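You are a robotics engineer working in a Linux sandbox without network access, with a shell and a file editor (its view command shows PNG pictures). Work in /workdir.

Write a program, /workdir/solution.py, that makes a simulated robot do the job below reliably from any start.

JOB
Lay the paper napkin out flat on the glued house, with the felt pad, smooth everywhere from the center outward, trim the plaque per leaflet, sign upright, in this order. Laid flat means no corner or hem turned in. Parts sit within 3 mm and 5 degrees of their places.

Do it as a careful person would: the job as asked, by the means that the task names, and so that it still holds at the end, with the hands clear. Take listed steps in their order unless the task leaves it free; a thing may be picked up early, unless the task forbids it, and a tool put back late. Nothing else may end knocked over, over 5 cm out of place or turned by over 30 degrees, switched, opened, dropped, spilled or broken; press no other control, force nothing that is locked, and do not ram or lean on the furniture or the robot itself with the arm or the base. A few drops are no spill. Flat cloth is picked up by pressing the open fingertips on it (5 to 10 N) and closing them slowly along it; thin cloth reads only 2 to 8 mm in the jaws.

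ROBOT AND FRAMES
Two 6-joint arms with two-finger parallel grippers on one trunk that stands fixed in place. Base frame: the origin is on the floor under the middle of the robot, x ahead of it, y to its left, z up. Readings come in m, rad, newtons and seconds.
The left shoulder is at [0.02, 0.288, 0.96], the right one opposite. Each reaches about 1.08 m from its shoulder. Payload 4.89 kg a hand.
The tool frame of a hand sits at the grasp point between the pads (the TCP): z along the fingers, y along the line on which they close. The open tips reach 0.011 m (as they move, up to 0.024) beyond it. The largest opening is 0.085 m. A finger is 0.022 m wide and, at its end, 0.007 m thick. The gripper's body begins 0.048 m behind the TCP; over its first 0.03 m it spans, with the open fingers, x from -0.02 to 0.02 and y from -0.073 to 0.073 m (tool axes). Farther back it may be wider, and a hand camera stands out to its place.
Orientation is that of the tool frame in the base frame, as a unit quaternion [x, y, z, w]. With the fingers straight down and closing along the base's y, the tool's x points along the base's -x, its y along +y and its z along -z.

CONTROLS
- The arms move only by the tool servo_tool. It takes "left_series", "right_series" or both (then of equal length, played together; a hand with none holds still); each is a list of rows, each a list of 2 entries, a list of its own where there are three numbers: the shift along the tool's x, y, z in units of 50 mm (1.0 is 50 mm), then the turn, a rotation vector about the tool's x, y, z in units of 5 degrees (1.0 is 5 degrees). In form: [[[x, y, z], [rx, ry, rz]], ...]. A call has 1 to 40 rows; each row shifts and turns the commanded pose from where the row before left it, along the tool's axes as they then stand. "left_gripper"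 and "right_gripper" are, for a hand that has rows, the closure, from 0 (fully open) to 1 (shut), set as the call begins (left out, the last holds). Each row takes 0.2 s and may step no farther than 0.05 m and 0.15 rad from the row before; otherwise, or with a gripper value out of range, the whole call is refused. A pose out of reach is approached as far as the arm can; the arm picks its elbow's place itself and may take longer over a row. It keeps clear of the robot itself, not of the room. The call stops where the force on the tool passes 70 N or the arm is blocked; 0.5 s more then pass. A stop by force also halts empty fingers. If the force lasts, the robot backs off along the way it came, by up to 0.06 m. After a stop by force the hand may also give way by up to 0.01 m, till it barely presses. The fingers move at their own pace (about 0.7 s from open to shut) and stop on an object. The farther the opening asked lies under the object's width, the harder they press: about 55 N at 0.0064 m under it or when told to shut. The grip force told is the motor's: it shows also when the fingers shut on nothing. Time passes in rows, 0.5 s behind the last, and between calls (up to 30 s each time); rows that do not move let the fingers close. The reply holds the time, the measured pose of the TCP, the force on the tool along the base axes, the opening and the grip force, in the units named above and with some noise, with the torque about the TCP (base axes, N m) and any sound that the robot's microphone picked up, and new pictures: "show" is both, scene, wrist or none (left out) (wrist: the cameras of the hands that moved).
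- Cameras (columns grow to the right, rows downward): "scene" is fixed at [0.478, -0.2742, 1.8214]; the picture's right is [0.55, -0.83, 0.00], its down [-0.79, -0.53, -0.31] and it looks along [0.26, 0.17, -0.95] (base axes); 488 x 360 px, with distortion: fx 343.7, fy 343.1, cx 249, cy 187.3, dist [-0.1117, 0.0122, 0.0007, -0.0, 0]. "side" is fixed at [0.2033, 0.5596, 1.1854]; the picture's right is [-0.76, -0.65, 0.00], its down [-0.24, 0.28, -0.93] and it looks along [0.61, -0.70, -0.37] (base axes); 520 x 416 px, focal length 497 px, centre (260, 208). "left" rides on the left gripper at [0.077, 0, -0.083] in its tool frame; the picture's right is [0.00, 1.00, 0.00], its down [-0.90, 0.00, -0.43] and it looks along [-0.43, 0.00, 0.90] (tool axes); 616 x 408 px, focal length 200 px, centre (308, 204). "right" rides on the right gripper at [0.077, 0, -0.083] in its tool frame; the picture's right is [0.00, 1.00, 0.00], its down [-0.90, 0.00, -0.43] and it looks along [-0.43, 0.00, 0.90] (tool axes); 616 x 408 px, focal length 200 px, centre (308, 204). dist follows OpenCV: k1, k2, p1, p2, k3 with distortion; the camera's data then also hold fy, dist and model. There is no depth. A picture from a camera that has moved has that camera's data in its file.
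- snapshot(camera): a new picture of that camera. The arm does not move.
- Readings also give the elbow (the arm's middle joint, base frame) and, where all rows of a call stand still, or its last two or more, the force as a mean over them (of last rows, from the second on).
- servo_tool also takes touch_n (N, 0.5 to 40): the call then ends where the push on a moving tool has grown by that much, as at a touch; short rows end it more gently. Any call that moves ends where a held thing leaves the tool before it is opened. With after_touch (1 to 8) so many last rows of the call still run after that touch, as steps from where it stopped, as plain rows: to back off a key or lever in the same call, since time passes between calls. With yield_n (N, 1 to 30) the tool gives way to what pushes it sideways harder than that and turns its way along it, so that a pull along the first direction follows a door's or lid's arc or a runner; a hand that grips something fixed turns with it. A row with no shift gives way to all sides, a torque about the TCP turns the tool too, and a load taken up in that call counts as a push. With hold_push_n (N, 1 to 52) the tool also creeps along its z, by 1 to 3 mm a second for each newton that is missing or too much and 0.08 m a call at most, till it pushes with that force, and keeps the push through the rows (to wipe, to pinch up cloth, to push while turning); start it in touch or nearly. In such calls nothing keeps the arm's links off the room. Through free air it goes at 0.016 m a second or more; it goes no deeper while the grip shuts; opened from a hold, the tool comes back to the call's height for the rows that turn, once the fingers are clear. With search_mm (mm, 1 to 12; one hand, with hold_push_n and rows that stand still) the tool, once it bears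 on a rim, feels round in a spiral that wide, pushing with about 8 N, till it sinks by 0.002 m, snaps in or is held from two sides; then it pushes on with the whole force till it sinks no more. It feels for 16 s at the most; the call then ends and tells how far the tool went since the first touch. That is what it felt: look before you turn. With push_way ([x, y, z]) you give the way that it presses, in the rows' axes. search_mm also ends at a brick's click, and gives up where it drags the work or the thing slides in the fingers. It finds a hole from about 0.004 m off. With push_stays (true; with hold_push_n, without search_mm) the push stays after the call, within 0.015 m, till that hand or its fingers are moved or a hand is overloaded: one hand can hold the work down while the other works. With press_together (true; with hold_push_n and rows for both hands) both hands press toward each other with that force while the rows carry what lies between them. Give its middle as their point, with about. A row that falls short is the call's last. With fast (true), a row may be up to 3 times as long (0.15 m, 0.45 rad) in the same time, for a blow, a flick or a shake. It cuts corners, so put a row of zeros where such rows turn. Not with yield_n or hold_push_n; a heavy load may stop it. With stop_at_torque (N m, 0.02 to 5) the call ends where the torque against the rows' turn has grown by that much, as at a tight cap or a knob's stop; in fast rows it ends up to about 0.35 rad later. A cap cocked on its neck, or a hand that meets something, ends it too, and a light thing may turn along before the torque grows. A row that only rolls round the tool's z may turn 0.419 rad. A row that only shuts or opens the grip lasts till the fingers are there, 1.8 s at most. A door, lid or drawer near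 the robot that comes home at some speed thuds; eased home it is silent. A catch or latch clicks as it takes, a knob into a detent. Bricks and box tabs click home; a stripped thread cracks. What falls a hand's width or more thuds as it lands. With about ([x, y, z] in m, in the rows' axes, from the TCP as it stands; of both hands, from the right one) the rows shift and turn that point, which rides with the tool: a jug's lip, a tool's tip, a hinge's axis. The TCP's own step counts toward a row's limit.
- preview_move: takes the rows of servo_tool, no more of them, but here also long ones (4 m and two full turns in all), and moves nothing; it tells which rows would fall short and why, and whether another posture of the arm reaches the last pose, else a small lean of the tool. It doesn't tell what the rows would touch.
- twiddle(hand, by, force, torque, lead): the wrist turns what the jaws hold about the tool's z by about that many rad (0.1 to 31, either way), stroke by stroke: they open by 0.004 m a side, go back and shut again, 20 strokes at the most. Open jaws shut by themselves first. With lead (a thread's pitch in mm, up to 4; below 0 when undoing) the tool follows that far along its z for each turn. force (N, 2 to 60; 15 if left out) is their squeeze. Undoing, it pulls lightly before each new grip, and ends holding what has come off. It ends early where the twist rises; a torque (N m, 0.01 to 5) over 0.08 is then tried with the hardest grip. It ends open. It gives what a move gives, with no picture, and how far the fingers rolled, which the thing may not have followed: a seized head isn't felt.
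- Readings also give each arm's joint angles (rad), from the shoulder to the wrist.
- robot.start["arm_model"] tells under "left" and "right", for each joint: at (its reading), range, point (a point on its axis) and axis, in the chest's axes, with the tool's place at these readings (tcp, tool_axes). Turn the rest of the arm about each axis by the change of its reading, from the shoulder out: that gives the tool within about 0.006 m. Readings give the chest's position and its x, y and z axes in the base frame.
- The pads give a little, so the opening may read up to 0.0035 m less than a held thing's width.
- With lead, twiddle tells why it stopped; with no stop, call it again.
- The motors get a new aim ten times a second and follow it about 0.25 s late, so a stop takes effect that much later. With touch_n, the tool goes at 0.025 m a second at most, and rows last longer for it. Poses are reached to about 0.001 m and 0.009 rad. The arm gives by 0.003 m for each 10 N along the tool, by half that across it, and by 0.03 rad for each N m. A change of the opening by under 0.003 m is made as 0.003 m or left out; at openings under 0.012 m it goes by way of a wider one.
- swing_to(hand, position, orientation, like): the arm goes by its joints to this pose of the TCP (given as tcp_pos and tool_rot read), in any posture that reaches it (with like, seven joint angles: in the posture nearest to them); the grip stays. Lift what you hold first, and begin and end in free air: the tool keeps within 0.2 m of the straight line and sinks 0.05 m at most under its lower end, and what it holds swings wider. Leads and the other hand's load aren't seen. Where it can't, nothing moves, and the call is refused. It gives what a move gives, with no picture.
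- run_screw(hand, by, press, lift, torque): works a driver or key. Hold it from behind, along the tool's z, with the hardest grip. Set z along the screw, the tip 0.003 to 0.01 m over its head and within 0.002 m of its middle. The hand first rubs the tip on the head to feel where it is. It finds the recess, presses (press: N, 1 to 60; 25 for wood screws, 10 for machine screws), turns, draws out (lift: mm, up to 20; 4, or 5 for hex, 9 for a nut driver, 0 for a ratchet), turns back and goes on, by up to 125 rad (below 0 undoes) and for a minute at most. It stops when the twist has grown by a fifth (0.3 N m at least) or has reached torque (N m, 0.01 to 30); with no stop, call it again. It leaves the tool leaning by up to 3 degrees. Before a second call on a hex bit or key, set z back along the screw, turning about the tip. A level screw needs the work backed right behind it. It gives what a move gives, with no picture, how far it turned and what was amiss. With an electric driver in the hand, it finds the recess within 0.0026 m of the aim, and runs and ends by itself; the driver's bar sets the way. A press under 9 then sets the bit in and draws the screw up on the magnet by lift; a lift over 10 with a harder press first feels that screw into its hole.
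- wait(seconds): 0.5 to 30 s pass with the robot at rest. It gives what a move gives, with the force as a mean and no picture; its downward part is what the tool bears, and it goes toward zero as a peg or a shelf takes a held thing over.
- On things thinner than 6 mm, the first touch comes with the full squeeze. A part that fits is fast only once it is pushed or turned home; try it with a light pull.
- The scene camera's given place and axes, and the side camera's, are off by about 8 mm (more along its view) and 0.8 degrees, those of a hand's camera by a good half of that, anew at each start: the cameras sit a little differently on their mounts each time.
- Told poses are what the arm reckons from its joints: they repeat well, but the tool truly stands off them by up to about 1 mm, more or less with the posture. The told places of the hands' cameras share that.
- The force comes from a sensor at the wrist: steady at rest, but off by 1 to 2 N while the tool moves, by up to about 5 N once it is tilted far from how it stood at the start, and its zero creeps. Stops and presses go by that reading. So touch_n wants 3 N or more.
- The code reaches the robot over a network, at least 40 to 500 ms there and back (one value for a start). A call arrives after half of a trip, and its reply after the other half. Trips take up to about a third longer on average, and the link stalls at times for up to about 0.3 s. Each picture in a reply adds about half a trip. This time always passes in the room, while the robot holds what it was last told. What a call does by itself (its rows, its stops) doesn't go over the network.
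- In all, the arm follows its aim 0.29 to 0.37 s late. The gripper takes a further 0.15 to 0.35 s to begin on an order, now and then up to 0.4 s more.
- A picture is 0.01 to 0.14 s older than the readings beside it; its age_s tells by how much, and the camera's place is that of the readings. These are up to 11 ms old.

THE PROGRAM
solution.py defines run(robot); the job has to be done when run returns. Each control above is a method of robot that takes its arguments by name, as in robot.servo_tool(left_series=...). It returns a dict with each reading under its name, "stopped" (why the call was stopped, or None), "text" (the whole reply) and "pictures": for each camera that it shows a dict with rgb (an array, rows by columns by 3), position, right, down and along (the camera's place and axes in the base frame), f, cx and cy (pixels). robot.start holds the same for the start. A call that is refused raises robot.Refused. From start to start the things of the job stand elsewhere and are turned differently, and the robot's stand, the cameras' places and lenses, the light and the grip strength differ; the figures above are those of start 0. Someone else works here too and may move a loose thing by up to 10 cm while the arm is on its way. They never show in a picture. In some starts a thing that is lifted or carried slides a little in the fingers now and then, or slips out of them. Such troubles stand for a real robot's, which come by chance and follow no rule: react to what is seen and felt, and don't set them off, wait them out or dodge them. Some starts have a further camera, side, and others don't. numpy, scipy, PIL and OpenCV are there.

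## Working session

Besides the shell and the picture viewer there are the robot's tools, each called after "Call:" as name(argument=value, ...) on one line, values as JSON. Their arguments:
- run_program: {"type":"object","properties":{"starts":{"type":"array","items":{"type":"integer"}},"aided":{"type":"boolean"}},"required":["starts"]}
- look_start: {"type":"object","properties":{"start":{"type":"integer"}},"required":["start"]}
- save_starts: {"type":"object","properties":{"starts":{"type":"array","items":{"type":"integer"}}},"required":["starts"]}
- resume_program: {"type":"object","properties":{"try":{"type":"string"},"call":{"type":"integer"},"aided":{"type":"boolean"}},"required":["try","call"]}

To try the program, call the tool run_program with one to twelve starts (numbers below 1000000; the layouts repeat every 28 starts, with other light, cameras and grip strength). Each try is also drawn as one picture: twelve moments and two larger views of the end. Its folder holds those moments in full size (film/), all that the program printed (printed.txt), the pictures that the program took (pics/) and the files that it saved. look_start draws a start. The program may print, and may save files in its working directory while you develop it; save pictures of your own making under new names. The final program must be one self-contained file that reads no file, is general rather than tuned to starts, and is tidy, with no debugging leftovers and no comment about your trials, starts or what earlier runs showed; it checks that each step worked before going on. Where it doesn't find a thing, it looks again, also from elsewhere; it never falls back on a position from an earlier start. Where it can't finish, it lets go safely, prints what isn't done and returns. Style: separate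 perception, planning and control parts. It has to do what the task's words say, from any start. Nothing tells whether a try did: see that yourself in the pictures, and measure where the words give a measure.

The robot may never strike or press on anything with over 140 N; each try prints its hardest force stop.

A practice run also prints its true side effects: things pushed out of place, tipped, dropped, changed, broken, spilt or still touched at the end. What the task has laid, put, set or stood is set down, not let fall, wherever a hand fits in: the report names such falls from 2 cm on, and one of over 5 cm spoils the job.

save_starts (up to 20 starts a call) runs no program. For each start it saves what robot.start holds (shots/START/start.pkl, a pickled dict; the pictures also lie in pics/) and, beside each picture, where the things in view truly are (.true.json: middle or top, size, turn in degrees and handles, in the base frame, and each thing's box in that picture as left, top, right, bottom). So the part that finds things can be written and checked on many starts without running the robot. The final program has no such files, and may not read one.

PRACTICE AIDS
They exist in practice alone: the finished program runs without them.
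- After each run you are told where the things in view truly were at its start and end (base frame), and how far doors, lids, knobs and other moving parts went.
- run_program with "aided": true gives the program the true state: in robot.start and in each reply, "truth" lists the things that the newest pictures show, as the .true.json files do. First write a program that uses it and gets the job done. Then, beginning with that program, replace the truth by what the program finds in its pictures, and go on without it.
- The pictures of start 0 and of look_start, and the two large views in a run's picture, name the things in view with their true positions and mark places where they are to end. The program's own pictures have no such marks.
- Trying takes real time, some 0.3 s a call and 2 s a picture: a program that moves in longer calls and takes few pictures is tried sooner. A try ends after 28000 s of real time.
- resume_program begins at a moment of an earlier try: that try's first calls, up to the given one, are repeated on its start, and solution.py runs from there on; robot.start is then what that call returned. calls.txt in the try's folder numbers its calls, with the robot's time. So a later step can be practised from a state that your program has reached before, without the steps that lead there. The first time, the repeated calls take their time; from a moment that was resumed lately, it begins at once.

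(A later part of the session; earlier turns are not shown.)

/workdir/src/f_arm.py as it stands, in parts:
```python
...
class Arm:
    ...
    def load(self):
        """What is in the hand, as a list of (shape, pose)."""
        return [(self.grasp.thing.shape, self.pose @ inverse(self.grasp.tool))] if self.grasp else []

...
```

```bash
cd /workdir; cat src/e_plan.py
```

```text
@dataclass(eq=False)
class Thing:
    """A loose thing, where it was last seen, and where it was first picked up."""
    shape: Shape
    pose: np.ndarray
    origin: np.ndarray = None
    upset: bool = False  # it has fallen, and may lie in any way
    misses: int = 0      # how often the fingers have been stopped on their way down beside it

    @property
    def rest(self):
        """The one of its shape's rests that it lies nearest to."""
        return max(self.shape.rests, key=lambda rest: rest[2, :3] @ self.pose[2, :3])

    @property
    def toppled(self):
        return tilt_of(self.rest) > 45

    @property
    def bottom(self):
        return transform(self.pose, self.shape.corners)[:, 2].min()

    @property
    def among_pegs(self):
        return abs(self.bottom - TABLE - BOARD_TOP) < 10 * MM

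    @contextmanager
    def supposed(self, pose):
        """Plans as if it had another pose."""
        true_pose, self.pose = self.pose, pose
        yield
        self.pose = true_pose


@dataclass
class Bench:
    """What is known to be on the table."""
    plaque: dict          # its pose, as each hand has measured it
    loose: list
    clutter: np.ndarray   # points on top of other things
    inland: np.ndarray    # points of the table well away from its edges and from those things
    fitted: list = field(default_factory=list)  # the places that are filled
    drawn: np.ndarray = field(default_factory=lambda: np.zeros(2))  # how far the plaque has gone

    @property
    def assembly(self):
        """The plaque and what has been put on it, as (shape, place on the plaque)."""
        return [(BOARD, np.eye(4)), (HOUSE, np.eye(4)), *((place.shape, place.pose) for place in self.fitted)]

    def move_plaque(self, side, pose):
        """Takes over a hand's new measurement of the plaque for both hands."""
        self.drawn = self.drawn + (pose - self.plaque[side])[:2, 3]
        motion = pose @ inverse(self.plaque[side])
        self.plaque = {hand: motion @ old for hand, old in self.plaque.items()}

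    def things(self, shape):
        return [thing for thing in self.loose if thing.shape is shape]

    def solids(self, side="left", but=None):
        """The plaque's pieces and then the loose things, as (shape, pose)."""
        return ([(shape, self.plaque[side] @ place) for shape, place in self.assembly]
                + [(thing.shape, thing.pose) for thing in self.loose if thing is not but])

    def above(self, thing):
        """The solids that reach higher than a thing's bottom, and so may hide some of it."""
        return [(shape, pose) for shape, pose in self.solids(but=thing)
                if transform(pose, shape.corners)[:, 2].max() > thing.bottom + 5 * MM]

    def tops(self, side="left", but=None):
        return np.vstack([shape.upper_side(pose) for shape, pose in self.solids(side, but)])

    def floor_at(self, point):
        """The height of the table, the board or the house, whichever is uppermost at a point."""
        spot = transform(inverse(self.plaque["left"]), [point])[:, :2]
        return TABLE + max(shape.height * (outline_distance(shape.outline, spot)[0] < 0)
                           for shape in (BOARD, HOUSE))


LEANS = (0, -8, 8, -16, 16, -24, 24, -32, -40)
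HOVER = 40 * MM
RELEASE = 7 * MM    # by which the fingers open to let go
PASSING = 120 * MM  # the height at which a thing goes from hand to hand
STANDOFF = 90 * MM  # from which a hand comes to it there
MAX_DRAW = 43 * MM  # the plaque is moved no farther than this
SWIVEL = 50 * MM  # the opening of the fingers that turn the napkin on the table
GATHER = 19 * MM  # the width of napkin that a pinch gathers
TWIST = 4         # by which the napkin turns as it is gathered
HANG = 160 * MM   # the height at which it hangs free
DRAG = polygon((-114, 120), (-114, 105), (-29, 18), (-4, 8))  # the pinch's way: along, above
PARKED = {"left": pose_of((0.48, 0.50, 1.10), hand_down(0)),
          "right": pose_of((0.48, -0.44, 1.10), hand_down(0))}


def gaps(boxes, pose, points, within=30 * MM):
    """How far the points that are near lie outside boxes given in the axes of a pose."""
    local = transform(inverse(pose), points)
    low, high = boxes[:, 0].min(0) - within, boxes[:, 1].max(0) + within
    local = local[((local > low) & (local < high)).all(1)]
    outside = np.maximum(boxes[:, None, 0] - local, local - boxes[:, None, 1])
    apart = np.linalg.norm(np.maximum(outside, 0), axis=2) + np.minimum(outside.max(2), 0)
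    return np.append(apart.min(0), within)


def on_fingertips(spot, yaw, lean, opening):
    """The pose of a hand whose fingertips stand on a spot, on their lower edge if it leans."""
    axes = hand_down(yaw, lean)
    return pose_of(spot - axes @ [11 * MM * np.sign(lean), 0, tip_reach(opening)], axes)


def camera_at(position, yaw, lean):
    """The pose of a hand that puts its camera in a position."""
    axes = hand_down(yaw, lean)
    return pose_of(np.array(position) - axes @ CAMERA, axes)


def viewpoint(arm, target, height, yaw=0.0, lean=0.0):
    """A pose in an arm's reach, leaning about as asked, from which its camera looks on a point."""
    for change in sorted(range(-40, 45, 5), key=abs):
        ahead = turned(np.radians(yaw) * UP)[:, 0] * np.tan(np.radians(lean + change + 8))
        pose = camera_at(target + height * (UP - ahead), yaw, lean + change)
        if arm.reaches(pose):
            return pose
    return None


@dataclass(eq=False)
class Grasp:
    """A hand's hold on a thing."""
    side: str
    thing: Thing
    grip: Grip
    tool: np.ndarray   # the tool's pose in the thing's axes
    width: float       # of the fingers as they hold it
    opening: float     # and as they come and go
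    cost: float = 0.0
    up: np.ndarray = field(default_factory=UP.copy)  # in the thing's axes
    light: bool = False  # the pad is held loosely and borne on at its rim, so that the felt lies flat

    def over(self, pose, height):
        """The pose of the hand on its way down to the thing in a pose."""
        return pose @ pose_of(height * self.up) @ self.tool

    def turn_over(self):
        """Takes note that the thing's top and bottom were mistaken for each other."""
        turn = self.thing.shape.overturned
        self.tool, self.up = turn @ self.tool, turn[:3, :3] @ self.up


@dataclass
class Aim:
    """Somewhere to bring a thing."""
    pose: np.ndarray
    hands: tuple = HANDS
    cost: float = 0.0
    light: bool = False  # whether it takes a light grasp


def aims_at(shape, pose, **options):
    return [Aim(pose @ turn, **options) for turn in shape.turns]


def grasps_of(thing, side, rest=np.eye(4)):
    """The ways in which a hand may take a thing in a rest. Upright ones that see well cost least."""
    shape, lowest = thing.shape, (PEG_HEIGHT / MM + 1.5) * thing.among_pegs
    if abs(tilt_of(rest) - 90) > 45:
        flips, frames = (0, 180) if shape.symmetry % 2 else (0,), [rest @ turn for turn in shape.turns]
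        ways = list(itertools.product(GRIPS[shape], flips, LEANS, frames))
        if shape is PAD and tilt_of(rest) < 45 and not lowest:
            ways += [(RIM_GRIP, 0, 0, frame) for frame in frames]
    else:
        length = np.ptp(transform(rest, shape.corners)[:, 0]) / MM
        grips = [Grip(share * length, shape.base / MM / 2, 0, shape.height / MM, 3)
                 for share in (-0.3, -0.15, 0, 0.15, 0.3)]
        ways = itertools.product(grips, (0, 180), LEANS, [inverse(rest)])
    for grip, flip, lean, frame in ways:
        width = grip.width * MM
        tool = on_fingertips(max(grip.tips, lowest) * MM * UP, grip.yaw + flip, lean, width)
        middle = transform(tool, (tip_reach(width) - 8 * MM) * UP)
        tool = frame @ shifted(tool, (np.array([grip.x, grip.y, 0]) * MM - middle) * (1 - UP))
        spot = abs(transform(inverse(tool), shape.sides))
        if ((spot[:, 0] < 13 * MM) & (spot[:, 1] > width / 2 + 2.5 * MM)).any():
            continue
        cost = grip.cost + (lean / 20) ** 2 + (lean > 0) * lean / 25 + abs(lean) / 40
        for play, extra in ((20 * MM, 0.0), (11 * MM, 0.5)):
            yield Grasp(side, thing, grip, tool, width, min(width + play, 84 * MM), cost + extra,
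                        frame[:3, 2], light=grip is RIM_GRIP)


@lru_cache(maxsize=None)
def hand_skin(opening):
    return np.vstack([box_points(box, 9 * MM) for box in hand_boxes(opening)])


def hands_apart(first, second):
    """Whether two hands on one thing keep clear of each other, also as they come and go."""
    if distance(backed(first.tool, 0.1), backed(second.tool, 0.1)) < 0.14:
        return False
    boxes, skin = hand_boxes(second.opening), hand_skin(first.width + RELEASE)
    return all(gaps(boxes, inverse(backed(first.tool, a)) @ backed(second.tool, b), skin, 6 * MM).min() > 5 * MM
               for a, b in ((0, 0), (0, 20 * MM), (20 * MM, 0), (0, 45 * MM), (45 * MM, 0)))


class Planner:
    """Chooses grasps, stopovers and routes that are in reach and keep the hands clear."""

    def __init__(self, bench, kinematics):
        self.bench, self.kinematics = bench, kinematics

    def strain(self, grasp, pose, tops):
        """The cost of holding the thing in a pose and of coming down to it; a tight way costs much."""
        arm, boxes, tool = self.kinematics[grasp.side], hand_boxes(grasp.opening), pose @ grasp.tool
        if not arm.reaches(raised(tool, HOVER), 1 * MM):
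            return np.inf
        if (level_distance(tool, PARKED[other_hand(grasp.side)]) < 0.22
                or transform(tool, hand_skin(grasp.opening))[:, 2].min() < TABLE - 3 * MM):
            return np.inf
        tips = transform(tool, np.array([[-11 * MM, 0, 0], [11 * MM, 0, 0]]) + tip_reach(grasp.width) * UP)
        tops = tops[tops[:, 2] > tips[:, 2].min() - 1.5 * MM]
        crowding = 0.0
        for height in (0, 12 * MM, 25 * MM):
            known, other = (gaps(boxes, grasp.over(pose, height), points)
                            for points in (tops, self.bench.clutter))
            if known.min() < -1 * MM:
                return np.inf
            crowding = max(crowding, (ramp(known, 8 * MM, 0) ** 2).sum() / 12 + 8 * (known.min() < 1.5 * MM)
                           + (ramp(other, 12 * MM, 0) ** 2).sum() / 4)
        stretched = not grasp.light and arm.spare_reach(raised(tool, HOVER)) < 9 * MM
        return crowding + 8 * stretched + np.interp(abs(arm.roll(tool)), [0, 150, 170], [0, 0.1, 1.1])

    def best_aim(self, grasp, aims, tops=None):
        """The cost and the aim that suit a grasp best."""
        tops = self.bench.tops(grasp.side, grasp.thing) if tops is None else tops
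        options = [(aim.cost + self.strain(grasp, aim.pose, tops), aim) for aim in aims
                   if grasp.side in aim.hands and (grasp.light or not aim.light)]
        return min(options, key=lambda option: option[0], default=(np.inf, None))

    def transfer(self, thing, aims, limit=np.inf):
        """The cost of the cheapest way to an aim in one grasp, and that grasp if there is one."""
        best = (limit, None)
        for side in HANDS if aims else ():
            tops = self.bench.tops(side, thing)
            for grasp in sorted(grasps_of(thing, side), key=lambda grasp: grasp.cost):
                if grasp.cost >= best[0]:
                    break
                cost = grasp.cost + self.strain(grasp, thing.pose, tops)
                if cost < best[0]:
                    cost += self.best_aim(grasp, aims, tops)[0]
                if cost < best[0]:
                    best = (cost, grasp)
        return best

    def free_spots(self, thing, count=3):
        """Roomy spots on the table that are near to both arms."""
        spots = self.bench.inland[::7]
        taken = cKDTree(np.vstack([self.bench.tops(but=thing), self.bench.clutter])[:, :2])
        room = taken.query(spots)[0] - thing.shape.radius
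        remoteness = np.max([np.linalg.norm(spots - arm.shoulder[:2], axis=1)
                             for arm in self.kinematics.values()], axis=0)
        costs = (3 * ramp(room, 35 * MM, 0) + 9 * (room < 8 * MM) + np.where(room < 3 * MM, np.inf, 0)
                 + 10 * np.maximum(remoteness - 0.85, 0))
        for _ in range(count):
            if costs.min() < np.inf:
                spot = spots[costs.argmin()]
                yield spot
                costs[np.linalg.norm(spots - spot, axis=1) < 0.08] = np.inf

    def resting_places(self, thing, count=3, rest=np.eye(4)):
        """Aims on free parts of the table, turned in every way."""
        return [Aim(upright(*spot, TABLE, yaw) @ rest)
                for spot in self.free_spots(thing, count) for yaw in range(0, 360, 45)]

    def stopovers(self, thing, aims, places=None):
        """Those places on the table from which the thing can be brought on to one of the aims."""
        found = []
        for place in self.resting_places(thing) if places is None else places:
            with thing.supposed(place.pose):
                cost, grasp = self.transfer(thing, aims, limit=12.0)
            if grasp:
                found.append(replace(place, cost=cost))
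        return found

    def places_aside(self, grasp, aims):
        """Places on the table for a thing in hand: stopovers if there are any, else wherever it can lie."""
        thing, tops = grasp.thing, self.bench.tops(grasp.side, grasp.thing)
        rest = max(thing.shape.rests, key=lambda rest: rest[2, :3] @ grasp.up)
        for count in (3, 12):
            places = [place for place in self.resting_places(thing, count, rest)
                      if self.strain(grasp, place.pose, tops) < 8]
            stopovers = self.stopovers(thing, aims, places) if tilt_of(rest) < 45 else places
            if stopovers:
                return stopovers
        return self.resting_places(thing, 12, rest)

    def liftings(self, thing):
        """All grasps that can take a thing as it lies, each after its cost."""
        tops = {side: self.bench.tops(side, thing) for side in HANDS}
        options = [(grasp.cost + self.strain(grasp, thing.pose, tops[side]), grasp)
                   for side in HANDS for grasp in grasps_of(thing, side, thing.rest)]
        return [option for option in options if option[0] < np.inf]

    def handover(self, thing, liftings):
        """For a toppled thing: one of the liftings, the other hand's grasp and its pose as it is passed."""
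        seconds = {side: list(grasps_of(thing, other_hand(side)))[::2] for side in HANDS}
        pairs = [(cost + second.cost, first, second) for cost, first in liftings
                 for second in seconds[first.side]
                 if not second.light and first.tool[:3, 2] @ second.tool[:3, 2] > -0.7]
        spots = [*self.free_spots(thing), *((0.72, y) for y in (0.2, -0.2, 0))]
        for _, first, second in sorted(pairs, key=lambda pair: pair[0])[:3000]:
            for spot in spots if hands_apart(first, second) else ():
                pose = self.meeting(first, second, spot)
                if pose is not None:
                    return first, second, pose
        return None

    def meeting(self, first, second, spot):
        """The thing's pose above a spot with both hands on it, each leaning to its own side, or None."""
        left, right = (grasp.tool for grasp in sorted((first, second), key=lambda grasp: grasp.side))
        across, up = unit(right[:3, 2] - left[:3, 2]), -unit(right[:3, 2] + left[:3, 2])
        axes = np.array([np.cross(across, up), across, up])
        pose = pose_of(np.append(spot, TABLE + PASSING) - axes @ (left + right)[:3, 3] / 2, axes)
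        points = np.vstack([self.bench.tops(but=first.thing), self.bench.clutter])
        for grasp, length in itertools.product((first, second), (0, STANDOFF)):
            tool = backed(pose @ grasp.tool, length)
            if (not self.kinematics[grasp.side].reaches(tool)
                    or gaps(hand_boxes(grasp.opening), tool, points).min() < 10 * MM):
                return None
        return pose

    def drag(self, thing):
        """A hand, its poses and its opening that slide a hemmed-in thing along its length to more room."""
        low, high = np.percentile(transform(thing.rest, thing.shape.corners), (0, 100), axis=0)
        size = high - low
        body = thing.pose @ inverse(thing.rest) @ pose_of(low + size / 2)
        along, top = body[:3, size[:2].argmax()] * (1 - UP), transform(body, size / 2 * UP)
        others = np.vstack([self.bench.tops(but=thing), self.bench.clutter])
        others = at_height(others[others[:, 2] > top[2] - size[2] + 4 * MM, :2], body[2, 3])
        core, opening, options = np.array([[3 * MM - size / 2, size / 2 - 3 * MM]]), size.max() / 3, []
        for way in (along, -along):
            effort = 0.0
            for shift in np.arange(1, 11)[:, None] * 15 * MM * way:
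                effort += 0.3 + 8 * (gaps(core, shifted(body, shift), others).min() < 0)
                if effort > 20 or np.linalg.norm(self.bench.inland - (top + shift)[:2], axis=1).min() > 35 * MM:
                    break
                with thing.supposed(shifted(thing.pose, shift)):
                    options.append((effort + min([99, *(cost for cost, _ in self.liftings(thing))]), shift))
        for _, shift in sorted(options, key=lambda option: option[0]):
            for side, yaw in itertools.product(HANDS, (90, -90)):
                poses = [on_fingertips(spot, heading(along) + yaw, 0, opening) for spot in (top, top + shift)]
                if all(self.kinematics[side].reaches(raised(pose, HOVER), 1 * MM) for pose in poses):
                    return side, poses, opening
        raise Trouble(f"there is no way to take the {thing.shape.name}")

    def route(self, side, start, goal, opening, grasp=None):
        """Poses that lead up, across and down, no higher than is needed to keep clear."""
        arm = self.kinematics[side]
        points = np.vstack([self.bench.tops(side, grasp and grasp.thing), self.bench.clutter])
        bodies = [(hand_boxes(opening), np.eye(4))]
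        if grasp:
            corners = grasp.thing.shape.corners
            load = np.array([[corners.min(0) * (1 - UP), corners.max(0) + 0.1 * UP]])
            bodies.append((load, inverse(grasp.tool)))
        count = int(distance(start, goal) / 0.012 + abs(arm.roll(goal) - arm.roll(start)) / 8) + 2
        best = (-np.inf, [goal])
        for height in min(start[2, 3], goal[2, 3]) + np.arange(0, 0.2, 0.015):
            up, over = (raised(end, max(height - end[2, 3], 0)) for end in (start, goal))
            if min(arm.spare_reach(up), arm.spare_reach(over)) < -4 * MM:
                break
            gap = min(gaps(boxes, arm.between(up, over, share) @ place, points).min()
                      for share in np.linspace(0, 1, count) for boxes, place in bodies)
            if gap > best[0] + 1 * MM:
                best = (gap, [up, over, goal])
            if gap > 12 * MM:
                break
        return best[1]

    def way_in(self, place):
        """A pose on the plaque just beside a place that keeps a part off its neighbours as it comes down."""
        rims = np.vstack([transform(pose, other.top) for other, pose in self.bench.assembly[1:]])
        rims = transform(inverse(place.pose), rims)[:, :2]
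        rims = rims[outline_distance(place.shape.outline, rims) < 12 * MM]

        def room(shift):
            apart = outline_distance(place.shape.outline, rims - shift @ place.pose[:2, :2])
            return np.append(apart, 7 * MM).min() - 0.2 * np.linalg.norm(shift)
        return upright(*max(Area.around(np.zeros(2), 4 * MM, 2 * MM).spots, key=room)) @ place.pose

    def pressing(self, side, place, hand):
        """The pose of a hand, turned about as it is, whose shut fingertips stand on a part between its pegs."""
        pose = self.bench.plaque[side] @ place.pose
        spot = transform(pose, (0, 15 * MM * (place.shape is CHIMNEY), place.shape.height))
        for lean in range(0, 30, 2):
            axes = leaning(spot - self.kinematics[side].shoulder, lean) @ hand[:3, :3]
            tip = np.array([-11 * MM * np.clip(20 * axes[2, 0], -1, 1), 0, tip_reach(0)])
            tool = pose_of(spot - axes @ tip, axes)
            if self.kinematics[side].reaches(raised(tool, 15 * MM), 4 * MM):
                break
        return tool

    def plaque_shift(self):
        """The least shift of the plaque that lets upright hands smooth all of the house, or None."""
        plan = Smoothing(self.bench, self.kinematics)
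        shifts = Area((-0.06, -0.06), (0, 0.06), 2 * MM).spots
        lengths, spare = np.linalg.norm(shifts, axis=1), np.inf
        for side, arm in self.kinematics.items():
            for spot in (plan.CENTRE, *plan.rim(side)):
                out = (plan.pad_at(side, spot)[:3, 3] - arm.shoulder)[:2]
                nearer = np.linalg.norm(out) - np.linalg.norm(out + shifts, axis=1)
                spare = np.minimum(spare, plan.spare_reach(side, spot) + nearer)
        others = np.vstack([self.bench.clutter, *(transform(thing.pose, thing.shape.top)
                                                  for thing in self.bench.loose)])
        rim = transform(self.bench.plaque["left"], along_outline(BOARD.outline, 3 * MM) @ np.eye(2, 3))
        room = cKDTree(others[:, :2]).query(rim[:, :2] + shifts[:, None], distance_upper_bound=0.03)[0].min(1)
        stay = lengths.argmin()
        costs = lengths + 20 * np.maximum(6 * MM - spare, 0) + 0.4 * np.maximum(22 * MM - room, 0)
        barred = ((room < min(9 * MM, room[stay]))
                  | (np.linalg.norm(shifts + self.bench.drawn, axis=1) > MAX_DRAW))
        best = np.where(barred, np.inf, costs).argmin()
        if spare[stay] > 1 * MM or barred[best] or spare[best] < spare[stay] + 3 * MM:
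            return None
        return np.append(shifts[best], 0)

    def pull(self, shift):
        """A hand, and its pose where its shut fingers meet the far side of the house for a shift."""
        away, boxes = -unit(shift), hand_boxes(0)
        for lean, side in itertools.product(range(0, 44, 4), HANDS):
            plaque = self.bench.plaque[side]
            house = transform(plaque, HOUSE.top)
            pose = on_fingertips(plaque[:3, 3] + (BOARD_TOP + PEG_HEIGHT + 3 * MM) * UP,
                                 heading(away), lean, 0)
            while gaps(boxes, pose, house).min() < 0:
                pose = shifted(pose, away * MM)
            if self.kinematics[side].reaches(shifted(pose, 12 * MM * away + HOVER * UP), 4 * MM):
                return side, pose
        raise Trouble("the plaque is out of reach")

    def swivel(self, napkin):
        """A hand, and its poses that slide the napkin to where there is room and turn it as the house is."""
        for _, way in sorted(self.turning_ways(napkin), key=lambda option: option[0]):
            for side, yaw in itertools.product(HANDS, (90, -90, 0, 180)):
                arm = self.kinematics[side]
                poses = [pose @ on_fingertips(np.zeros(3), yaw, 0, SWIVEL) for pose in way]
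                if (all(arm.reaches(raised(pose, HOVER)) for pose in poses)
                        and abs(np.diff([arm.roll(pose) for pose in poses])).max() < 100):
                    note("swivel", side, yaw, [(pose - way[0])[:2, 3] / MM for pose in way[1:3]], "cost %.0f" % (_ / MM))
                    return side, poses
        raise Trouble("the napkin is out of reach")

    def turning_ways(self, napkin):
        """Ways for the napkin's centre, two slides and a turn each, with their costs."""
        start = napkin.pose @ upright(*Smoothing.CENTRE)
        turn = yaw_of(inverse(start) @ self.bench.plaque["left"])
        rim = at_height(along_outline(GABLE, 12 * MM) - Smoothing.CENTRE, 0)
        others = cKDTree(np.vstack([self.bench.tops(but=napkin), self.bench.clutter])[:, :2])
        inland = cKDTree(self.bench.inland)

        def brushing(steps):
            points = np.vstack([transform(start @ upright(x, y, 0, yaw), rim) for x, y, yaw in steps])[:, :2]
            room = np.minimum(others.query(points, distance_upper_bound=0.02)[0], 0.06 - inland.query(points)[0])
            return 0.02 * (ramp(room, 11 * MM, 0) ** 2).sum()

        for x, y in Area.around(np.zeros(2), 132 * MM, 12 * MM).spots:
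            end = np.array([x, y, 0])
            slides = [(np.linalg.norm([via, end - via], axis=1).sum()
                       + brushing([*np.linspace(0, via, 7)[1:], *np.linspace(via, end, 7)[1:]]), via)
                      for via in (end * (1, 0, 0), end * (0, 1, 0), end / 2)]
            cost, via = min(slides, key=lambda slide: slide[0])
            for angle in (turn, turn - 360 * np.sign(turn)):
                steps = np.linspace(end, (x, y, angle), 25)
                yield (cost + brushing(steps) + 0.4 * MM * abs(angle),
                       [start @ upright(x, y, 0, yaw) for x, y, yaw in ((0, 0, 0), via, *steps[::6])])

    def pinch(self, napkin):
        """The grasp for the napkin, and the poses of the hand that draw it onto the house."""
        tips, options = tip_reach(GATHER) * UP, []
        for side, skew, lean in itertools.product(HANDS, (0, -8, 8, 180), range(-24, 25, 2)):
            tool = upright(0, PINCH.y * MM) @ pose_of(tips, hand_down(PINCH.yaw + skew))
            axes = hand_down(PINCH.yaw + skew - TWIST, lean)
            hand = pose_of(11 * MM * abs(axes[2, 0]) * UP - axes @ tips, axes)
            way = [self.bench.plaque[side] @ upright(2 * MM, (PINCH.y - 1) * MM + y, HOUSE_TOP + z) @ hand
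                   for y, z in DRAG]
            arm = self.kinematics[side]
            if (arm.reaches(napkin.pose @ tool, 6 * MM) and arm.reaches(way[-1], 6 * MM)
                    and arm.reaches(way[0], -np.inf)):
                cost = abs(lean) + (side == "right") + 20 * bool(skew)
                options.append((Grasp(side, napkin, PINCH, tool, PINCH.width * MM, GATHER, cost), way))
        if not options:
            raise Trouble("the napkin or the house is out of reach")
        grasp, way = min(options, key=lambda option: option[0].cost)
        lifted = raised(napkin.pose @ grasp.tool, TABLE + HANG - napkin.pose[2, 3])
        return grasp, [self.within_reach(grasp.side, pose, tips) for pose in (lifted, *way)]

    def within_reach(self, side, pose, pivot):
        """The pose, leaning away from the shoulder about a point of the tool as far as need be."""
        arm, pivot = self.kinematics[side], transform(pose, pivot)
        for lean in range(40):
            swing = leaning(pivot - arm.shoulder, lean)
            leant = pose_of(pivot - swing @ pivot, swing) @ pose
            if arm.spare_reach(leant) > 6 * MM:
                break
        return leant


class Smoothing:
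    """Where the pad goes on the house. Each hand rubs the half on its side while the other holds."""
    CENTRE = np.array([0, -12]) * MM
    RIM = mirrored((43, -71), (43, 18), (0, 66))  # as far as the middle of the pad goes

    def __init__(self, bench, kinematics):
        self.bench, self.kinematics = bench, kinematics
        self.yaw = 90 * round(-yaw_of(bench.plaque["left"]) / 90)

    def toward(self, side):
        """The direction on the house that points to the side of a hand."""
        return upright(yaw=self.yaw)[:2, 1] * (1 if side == "left" else -1)

    def pad_at(self, side, spot):
        return self.bench.plaque[side] @ upright(*spot, HOUSE_TOP + NAPKIN.height, self.yaw)

    def spare_reach(self, side, spot):
        tool = on_fingertips(RIM_GRIP.tips * MM * UP, RIM_GRIP.yaw, 0, RIM_GRIP.width * MM)
        return self.kinematics[side].spare_reach(self.pad_at(side, spot) @ tool)

    def dabs(self, side):
        """A hand's spots in rings round the centre that pat the napkin down, the innermost first.

        The left hand goes first and takes all that it reaches.
        """
        ends = along_outline(self.RIM, 50 * MM) - self.CENTRE
        spots = self.CENTRE + sorted([0 * ends[0], *0.5 * ends, *0.92 * ends], key=np.linalg.norm)
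        return [self.in_reach(side, spot) for spot in spots
                if (side == "left") == (self.spare_reach("left", spot) > min(1 * MM, self.spare_reach("right", spot)))]

    def rim(self, side):
        """A hand's share of the rim, the spots that lie straight away from the holder first."""
        outward, ends = self.toward(side), []
        for end in along_outline(self.RIM, 30 * MM):
            aside = (end - self.CENTRE) @ outward
            nearer = self.spare_reach(side, end) > self.spare_reach(other_hand(side), end)
            if aside > 10 * MM or (aside >= -10 * MM and nearer):
                ends.append(end + max(6 * MM - aside, 0) * outward)
        return sorted(ends, key=lambda end: -unit(end - self.CENTRE) @ outward)

    def strokes(self, side):
        """The ends of a hand's strokes from the centre."""
        return [self.in_reach(side, end) for end in self.rim(side)]

    def in_reach(self, side, spot):
        """The spot, or the first on the way from it to the centre that a hand reaches."""
        way = np.linspace(spot, self.CENTRE, 60)
        return next((spot for spot in way if self.spare_reach(side, spot) > 1 * MM), self.CENTRE)

    def aims(self, side):
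        return aims_at(PAD, self.pad_at(side, self.CENTRE), hands=(side,), light=True)

    def holding(self, side, centre):
        """The pose and the opening of a hand that lies low on its side, its fingertips on the napkin.

        They stand well inside the napkin's border, as told by where its centre lies.
        """
        outward = self.toward(side)
        along, opening = ((0, -14 * MM), 68 * MM) if abs(outward[0]) > 0.5 else ((0, 0), 44 * MM)
        spot = np.append(centre + along + 38 * MM * outward, HOUSE_TOP)
        return self.bench.plaque[side] @ on_fingertips(spot, heading(outward), -62, opening), opening
```

```bash
cd /workdir; ls runs | tail -15; cat dev/nap.py; cat dev/debug.py | head -90; for d in runs/084*; do echo $d; grep -E 'TWIST|HELD|PRINT' $d/printed.txt | head -5 | cut -c1-200; done
```

```text
083_start170
083_start175
083_start177
083_start178
083_start189
084_start141
084_start142
084_start145
084_start146
084_start147
084_start149
084_start150
084_start161
084_start175
084_start178
import sys,re,glob
for d in sorted(glob.glob('/workdir/runs/'+sys.argv[1])):
    out=[]; last=None
    for l in open(d+'/notes.txt'):
        w=l.split(); tag=w[2] if len(w)>2 else ''
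        m=re.search(r'nap d\[\s*(\S+)\s+(\S+?)\s*\] rot(\S+) L\[([^]]*)\] z\[([^]]*)\] top(\S+) open(\S+)',l)
        if tag in('nudge','fingers','SLIP','STOP','TROUBLE','pinch'): out.append({'nudge':'N','fingers':'H','pinch':'P'}.get(tag,tag))
        if m:
            s=(round(float(m[1])),round(float(m[2])),int(m[3]),sum(map(int,m[4].split())),int(m[6]),round(float(m[7])*100))
            if last is None or max(abs(a-b)/k for a,b,k in zip(s,last,(2,2,2,5,8,2)))>=1 or tag=='half':
                out.append('%s(%d,%d,%d|L%d t%d%s)'%(tag[0] if tag!='half' else 'E',*s[:5],'' if s[5]==100 else ' %d%%'%s[5])); last=s
    print(d.split('/')[-1][4:],' '.join(out))
import pickle
np.set_printoptions(precision=1,suppress=True,linewidth=200)
SPY=[0]; TRUTH={}; LOG=[]; CLOCK=[0]; NOTES=open('notes.txt','w')
NAMES={'chimney':CHIMNEY,'roof slat':SLAT,'flat tree':TREE,'star':STAR,'snowflake disc':DISC,'noel sign':SIGN,'felt pad':PAD,'plaque':HOUSE,'paper napkin':NAPKIN}
def note(*a): print('%4.0f p%d'%(CLOCK[0],len(LOG)),*a,file=NOTES,flush=True)
def brief(d): return '(%.1f %.1f %.1f | %.1f %.1f %.1f)'%(*d[:3,3]*1e3,*np.degrees(turn_of(d)))
def truth_pose(t):
    sh=NAMES[t['name']]
    if sh is NAPKIN:
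        C=np.array(t['own_corners']); d=C[1]+C[2]-C[0]-C[3]; yaw=np.degrees(np.arctan2(d[1],d[0]))
        return upright(*C[:,:2].mean(0),C[:,2].min(),yaw)@upright(0,0.030)
    off=(sh.outline.max(0)+sh.outline.min(0))/2 if sh is not HOUSE else np.zeros(2)
    return upright(*t['centre'][:2],t['foot_top_z'][0],t['yaw'])@upright(*-off)
def truth_error(shape,pose):
    T=[t for t in TRUTH.get('now',[]) if NAMES.get(t['name']) is shape]
    if not T: return ''
    t=min(T,key=lambda t:distance(truth_pose(t),pose)); d=inverse(truth_pose(t))@pose; per=360/shape.symmetry
    return '[%.1f %.1f %.1f yaw%.1f tilt%s]'%(*(pose-truth_pose(t))[:3,3]*1e3,(yaw_of(d)+per/2)%per-per/2,t.get('tilt'))
def truth_place(shape,place):
    return truth_error(shape,truth_pose(TRUTH['plaque'])@place) if 'plaque' in TRUTH else ''
def napkin_truth():
    T=[t for t in TRUTH.get('now',[]) if t['name']=='paper napkin']
    if not T or 'plaque' not in TRUTH: return ''
    t=T[0]; P=truth_pose(TRUTH['plaque']); Q=transform(inverse(P),t['own_corners'])*1e3; d=inverse(P)@truth_pose(t)
    return 'nap d%s rot%.0f L%s z%s top%.0f open%s'%(d[:2,3]*1e3,yaw_of(d),np.round(np.linalg.norm(Q-np.roll(Q,-1,0),axis=1)-108).astype(int),np.round(Q[:,2]-38).astype(int),t['top_z']*1e3-778,t['lies_open'])
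def feel(arm,seat):
    r=arm.link.readings; snd=[l for l in r['text'].split('\n') if 'sound' in l or 'click' in l or 'heard' in l]
    return '%s rot%.1f F%s %s'%((arm.pose-seat)[:3,3]*1e3,angle_between(arm.pose,seat),np.array(arm.reading('ft_force')),snd or '')
class Spy:
    def __init__(s,r): SPY[0]=s; s.r=r; s.start=r.start; s.Refused=r.Refused; s.see(r.start)
    def see(s,r):
        if r.get('truth'):
            TRUTH['now']=r['truth']
            for t in r['truth']:
                if t['name']=='plaque': TRUTH['plaque']=t
        CLOCK[0]=r.get('clock',CLOCK[0]); return r
    def snapshot(s,**k): return s.see(s.r.snapshot(**k))
    def servo_tool(s,**k):
        r=s.see(s.r.servo_tool(**k))
        if r['stopped'] and 'as much as' not in r['stopped']: note('STOP',r['stopped'])
        if 'thud' in r['text']: note('THUD')
        return r
_look=Arm.look
def look(self):
    v=_look(self); LOG.append(dict(side=self.side,rgb=cv2.imencode('.png',v.rgb.astype(np.uint8))[1],told=v.told,f=v.focal,c=v.centre,opening=v.opening,truth=(TRUTH.get('now') or [])+[TRUTH['plaque']]*('plaque' in TRUTH),eye=self.eye.__dict__,
        held=self.grasp and (self.grasp.thing.shape.name,self.grasp.tool.copy()))); return v
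Arm.look=look
_run=run
def run(robot):
    try: _run(Spy(robot))
    finally: pickle.dump(LOG,open('log.pkl','wb'))
def peek(do):
    if not do: return ''
    for cam in ('scene','left','right'):
        SPY[0].snapshot(camera=cam); s=napkin_truth()
        if s: return s
    return ''
runs/084_start141
runs/084_start142
runs/084_start145
runs/084_start146
runs/084_start147
runs/084_start149
runs/084_start150
runs/084_start161
runs/084_start175
runs/084_start178
```

```bash
cd /workdir; for d in runs/084*; do echo $d; grep -E 'TWIST|HELD|PRINT|follow|pinch' $d/notes.txt | awk '/PRINT/{print; exit} {print}' | grep -vE 'follow.*[0-9] \]? *$' | sed -E 's/\[[^]]*tilt[^]]*\]//; s/ z\[.*//' | cut -c1-130; done
```

```text
runs/084_start141
  53 p16 TWIST -2
  86 p19 pinch left 0.0017 [ 0.4 -0.5  0.5] rot0.2 F[ 0.6 -0.6  4.3] 
 100 p20 HELD 0.66 (12.0 0.9 0.0 | 0.0 0.0 8.8) nap d[9.6 1.5] rot10 L[  0   0 -14   0]
 118 p21 HELD 0.53 (0.6 1.4 0.0 | 0.0 0.0 1.7) nap d[-1.6  2.9] rot3 L[  0   0 -12   1]
 118 p22 HELD 0.53 (0.6 1.0 0.0 | 0.0 0.0 1.7) nap d[-1.6  2.9] rot3 L[  0   0 -12   1]
 128 p23 follow left 0.59 (-0.1 -0.2 0.0 | 0.0 0.0 -0.0)  nap d[-7.3  0.4] rot-2 L[ 0  1 -3  0]
 128 p23 PRINT 0.73 flaw 0.55 (-7.7 0.1 0.0 | 0.0 0.0 -3.0)
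runs/084_start142
  60 p16 TWIST 4
  86 p17 follow left 0.79 (-18.6 0.9 0.0 | 0.0 0.0 -0.2)  nap d[-90.2 206.5] rot-91 L[0 0 0 1]
 151 p22 pinch left 0.0016 [0.7 0.2 0.1] rot0.5 F[-1.4  0.4  6.3] 
 168 p23 HELD 0.71 (6.0 1.0 0.0 | 0.0 0.0 1.7) nap d[4.1 1.8] rot4 L[  0  -2 -15  -1]
 186 p24 HELD 0.72 (-1.0 -0.0 0.0 | 0.0 0.0 0.2) nap d[-1.9  1.7] rot3 L[  0  -1 -14  -1]
 186 p25 HELD 0.72 (-1.0 0.0 0.0 | 0.0 0.0 0.0) nap d[-1.9  1.7] rot3 L[  0  -1 -14  -1]
 200 p26 follow left 0.66 (0.3 -0.3 0.0 | 0.0 0.0 0.1)  nap d[-9.2 -1.4] rot-6 L[-1  0 -4  1]
 200 p26 PRINT 0.68 flaw 0.64 (-9.1 -3.4 0.0 | 0.0 0.0 -7.2)
runs/084_start145
  58 p16 TWIST 10
  98 p19 pinch left 0.0017 [ 0.3 -0.   0.9] rot0.3 F[ 0.  -0.3  4.8] 
 114 p20 HELD 0.56 (1.1 2.0 0.0 | 0.0 0.0 -4.2) nap d[0.4 2. ] rot-0 L[  0   0 -13   1]
 131 p21 HELD 0.55 (-0.7 -2.0 0.0 | 0.0 0.0 0.5) nap d[-2.1 -1.6] rot4 L[  0   0 -13   0]
 131 p22 HELD 0.56 (-0.7 -2.0 0.0 | 0.0 0.0 0.5) nap d[-2.1 -1.6] rot4 L[  0   0 -13   0]
 143 p23 follow left 0.58 (0.1 0.1 0.0 | 0.0 0.0 0.0)  nap d[-7.2 -1.8] rot1 L[ 0  0 -8  0]
 143 p23 PRINT 0.69 flaw 0.53 (-7.0 -2.7 0.0 | 0.0 0.0 0.0)
runs/084_start146
  58 p16 TWIST 4
 103 p19 pinch left 0.0015 [ 0.6 -0.2  1.2] rot0.4 F[ 0.8 -1.4  6.2] 
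 118 p20 HELD 0.60 (6.5 3.0 0.0 | 0.0 0.0 2.7) nap d[3.3 2.2] rot5 L[  0   0 -13   0]
 134 p21 HELD 0.74 (-3.0 -3.0 0.0 | 0.0 0.0 -0.5) nap d[-4.2 -1.6] rot1 L[  0   1 -13   1]
 151 p22 HELD 0.58 (2.0 2.7 0.0 | 0.0 0.0 0.0) nap d[-0.5  2.2] rot2 L[  0  -1 -13   0]
 163 p23 follow left 0.59 (-0.1 0.2 0.0 | 0.0 0.0 0.0)  nap d[-6.4 -0.2] rot-4 L[-1  0 -4  1]
 163 p23 PRINT 0.70 flaw 0.54 (-6.4 -0.7 0.0 | 0.0 0.0 -5.5)
runs/084_start147
  59 p16 TWIST 4
  83 p17 follow right 0.75 (-34.5 9.1 0.0 | 0.0 0.0 -1.5)  nap d[  1. 222.] rot-90 L[0 0 0 0]
  99 p18 follow right 0.78 (-0.7 11.6 0.0 | 0.0 0.0 0.2)  nap d[  2. 211.] rot-90 L[0 0 0 0]
 188 p23 pinch left 0.0014 [-0.3  0.2  1. ] rot0.3 F[1.  0.9 4.4] 
 204 p24 HELD 0.62 (6.0 1.0 0.0 | 0.0 0.0 2.0) nap d[4.3 2.2] rot4 L[ -1  -1 -13  -1]
 220 p25 HELD 0.64 (-0.0 0.0 0.0 | 0.0 0.0 -0.3) nap d[-1.3  0.7] rot2 L[  0  -1 -13   0]
 220 p26 HELD 0.63 (-0.0 0.0 0.0 | 0.0 0.0 -0.5) nap d[-1.3  0.7] rot2 L[  0  -1 -13   0]
 234 p27 follow left 0.66 (-0.4 0.1 0.0 | 0.0 0.0 -0.0)  nap d[-6.2  0.5] rot-1 L[ 0  0 -8  0]
 234 p27 PRINT 0.64 flaw 0.50 (-4.1 -2.5 0.0 | 0.0 0.0 -3.5)
runs/084_start149
  60 p16 TWIST -2
  88 p17 follow left 0.82 (12.2 -0.0 0.0 | 0.0 0.0 -0.3)  nap d[ 111.7 -212.9] rot95 L[0 0 0 1]
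 181 p22 pinch left 0.0015 [ 0.7 -0.   0.6] rot0.2 F[-1.   0.1  4.5] 
 196 p23 HELD 0.63 (16.1 2.7 0.0 | 0.0 0.0 12.5) nap d[15.1  3. ] rot13 L[ -1   0 -15   0]
 214 p24 HELD 0.46 (-1.0 1.0 0.0 | 0.0 0.0 -1.2) nap d[-1.9  2. ] rot0 L[  0   0 -15   0]
 214 p25 HELD 0.46 (-1.0 1.0 0.0 | 0.0 0.0 -1.2) nap d[-1.9  2. ] rot0 L[  0   0 -15   0]
 228 p26 follow left 0.71 (0.1 0.4 0.0 | 0.0 0.0 -0.0)  nap d[-11.8  -1. ] rot-9 L[ 0  1 -6  0]
 228 p26 PRINT 0.65 flaw 0.54 (-12.8 -1.7 0.0 | 0.0 0.0 -10.0)
runs/084_start150
  61 p16 TWIST -2
  84 p17 follow right 0.83 (4.9 19.4 0.0 | 0.0 0.0 -1.0)  nap d[215.8  81.1] rot-175 L[0 0 0 0]
 167 p22 pinch right 0.0015 [0.3 0.5 1.6] rot0.4 F[1.2 0.7 5. ] 
 182 p23 HELD 0.66 (11.8 1.9 0.0 | 0.0 0.0 8.0) nap d[10.  2.] rot11 L[ -1   0 -13  -2]
 199 p24 HELD 0.54 (-0.7 -0.3 0.0 | 0.0 0.0 0.5) nap d[-1.6  1.1] rot4 L[  0   0 -13   0]
 199 p25 HELD 0.54 (-0.7 -0.3 0.0 | 0.0 0.0 0.7) nap d[-1.6  1.1] rot4 L[  0   0 -13   0]
 220 p26 follow right 0.77 (0.1 0.4 0.0 | 0.0 0.0 -0.0)  nap d[-5.6 -1.1] rot0 L[ 0  0 -5  1]
 220 p26 PRINT 0.66 flaw 0.62 (-5.3 -4.7 0.0 | 0.0 0.0 -1.7)
runs/084_start161
  54 p16 TWIST 4
 163 p27 pinch left 0.0015 [0.4 0.1 0.5] rot0.1 F[-1.4  0.1  6.8] 
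 178 p28 HELD 0.00 (0.0 0.0 0.0 | 0.0 0.0 0.0) nap d[8.4 1.7] rot7 L[ -1   0 -14   0]
 178 p29 HELD 0.00 (0.0 0.0 0.0 | 0.0 0.0 0.0) nap d[8.3 2. ] rot7 L[  0   0 -14   1]
 188 p30 follow left 0.69 (-0.1 0.0 0.0 | 0.0 0.0 -0.0)  nap d[-4.4 -2. ] rot-7 L[ 0  0 -5 -1]
 188 p30 PRINT 0.80 flaw 0.44 (-5.1 -4.3 0.0 | 0.0 0.0 -8.2)
runs/084_start175
  56 p16 TWIST 10
  79 p17 follow right 0.80 (-35.3 9.3 0.0 | 0.0 0.0 -1.6)  nap d[  2. 222.] rot-90 L[0 0 0 0]
  96 p18 follow right 0.80 (-0.9 8.1 0.0 | 0.0 0.0 0.2)  nap d[  3. 214.] rot-90 L[0 0 0 0]
 111 p19 follow right 0.80 (0.0 1.8 0.0 | 0.0 0.0 -0.1)  nap d[  3. 212.] rot-90 L[0 0 0 0]
 182 p24 pinch left 0.0015 [ 0.7 -0.1  0.7] rot0.3 F[-0.7  0.4  5.9] 
 199 p25 HELD 0.56 (0.4 1.6 0.0 | 0.0 0.0 -3.5) nap d[-1.6  2.2] rot-1 L[  0  -1 -14   0]
 215 p26 HELD 0.58 (-0.0 -1.0 0.0 | 0.0 0.0 -0.5) nap d[-1.8 -0.3] rot2 L[  0  -1 -13   0]
 215 p27 HELD 0.57 (-0.0 -1.0 0.0 | 0.0 0.0 -0.7) nap d[-1.8 -0.3] rot2 L[  0  -1 -13   0]
 228 p28 follow left 0.65 (-0.2 0.1 0.0 | 0.0 0.0 0.1)  nap d[-7.9 -2.7] rot-6 L[ 0  0 -2  1]
 228 p28 PRINT 0.67 flaw 0.49 (-8.8 -4.1 0.0 | 0.0 0.0 -7.5)
runs/084_start178
  62 p16 TWIST -2
  86 p17 follow right 0.78 (3.3 19.1 0.0 | 0.0 0.0 -0.9)  nap d[218.1  77.4] rot-176 L[0 0 0 0]
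 170 p22 pinch right 0.0016 [0.6 0.8 0.1] rot0.3 F[-0.9 -0.8  4.4] 
 187 p23 HELD 0.73 (13.7 3.2 0.0 | 0.0 0.0 8.7) nap d[10.3  3. ] rot10 L[  1   0 -14  -2]
 204 p24 HELD 0.60 (0.7 -0.7 0.0 | 0.0 0.0 -0.5) nap d[-2.   0.6] rot2 L[  0   0 -14   0]
 204 p25 HELD 0.59 (0.7 -1.0 0.0 | 0.0 0.0 -0.5) nap d[-2.   0.6] rot2 L[  0   0 -14   0]
 221 p26 follow right 0.71 (-0.0 0.1 0.0 | 0.0 0.0 0.0)  nap d[-7.2 -1.8] rot-4 L[ 0  1 -5  1]
 221 p26 PRINT 0.67 flaw 0.61 (-7.0 -5.6 0.0 | 0.0 0.0 -4.2)
```

```bash
cd /workdir; grep -n -A16 'def spread' src_old_1050/h_paper.py; wc notes.txt; grep -n -i -E 'releas|twist|open' notes.txt | cut -c1-260 | head -20; python3 - <<E
import json
d=json.load(open('shots/0/pics/000_scene.true.json')) if False else None
import glob
f=glob.glob('shots/0/**/*scene.true.json',recursive=True)[0]
d=json.load(open(f)); 
d=d if isinstance(d,list) else d.get('things',d)
for t in d:
    if 'napkin' in t['name'] or 'plaque' in t['name']: print(t)
E
```

```text
73:    def spread(self):
74-        """Lifts the napkin by its tip and draws it over the house. Gives the side that did it."""
75-        grasp, (lifted, *way) = self.pick_up()
76-        arm = self.hands.arms[grasp.side]
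77-        for pose, speed in zip((lifted, *way[:-1]), (0.1, 0.1, 0.05, 0.05)):
78-            arm.move(pose, speed)
79-        arm.move(way[-1], 0.05, within=0.7 * MM)
80-        arm.feel_to(raised(way[-1], -18 * MM), 3)
81-        arm.press(4, 0.6)
82-        arm.grasp = None
83-        for opening in (GATHER / 2, GATHER):
84-            arm.press(4, 0.6, opening=opening)
85-        arm.rise(HOVER, 0.05)
86-        return arm.side
87-
88-    def pick_up(self):
89-        """Pinches the napkin, wherever it lies. Gives the grasp and the way onto the house."""
0 0 0 notes.txt
{'name': 'paper napkin', 'centre': [0.732, 0.122, 0.741], 'corners': [[0.664, 0.068, 0.74], [0.832, 0.122, 0.74], [0.832, 0.122, 0.74], [0.664, 0.176, 0.74]], 'top_z': 0.743, 'own_corners': [[0.664, 0.176, 0.74], [0.664, 0.068, 0.74], [0.772, 0.068, 0.74], [0.772, 0.176, 0.741]], 'lies_open': 1.0, 'box': [169, 143, 214, 189]}
{'name': 'plaque', 'centre': [0.821, -0.078, 0.759], 'size': [0.27, 0.28, 0.038], 'yaw': -92.0, 'tilt': 0, 'foot_top_z': [0.74, 0.778], 'box': [200, 122, 316, 233]}
```

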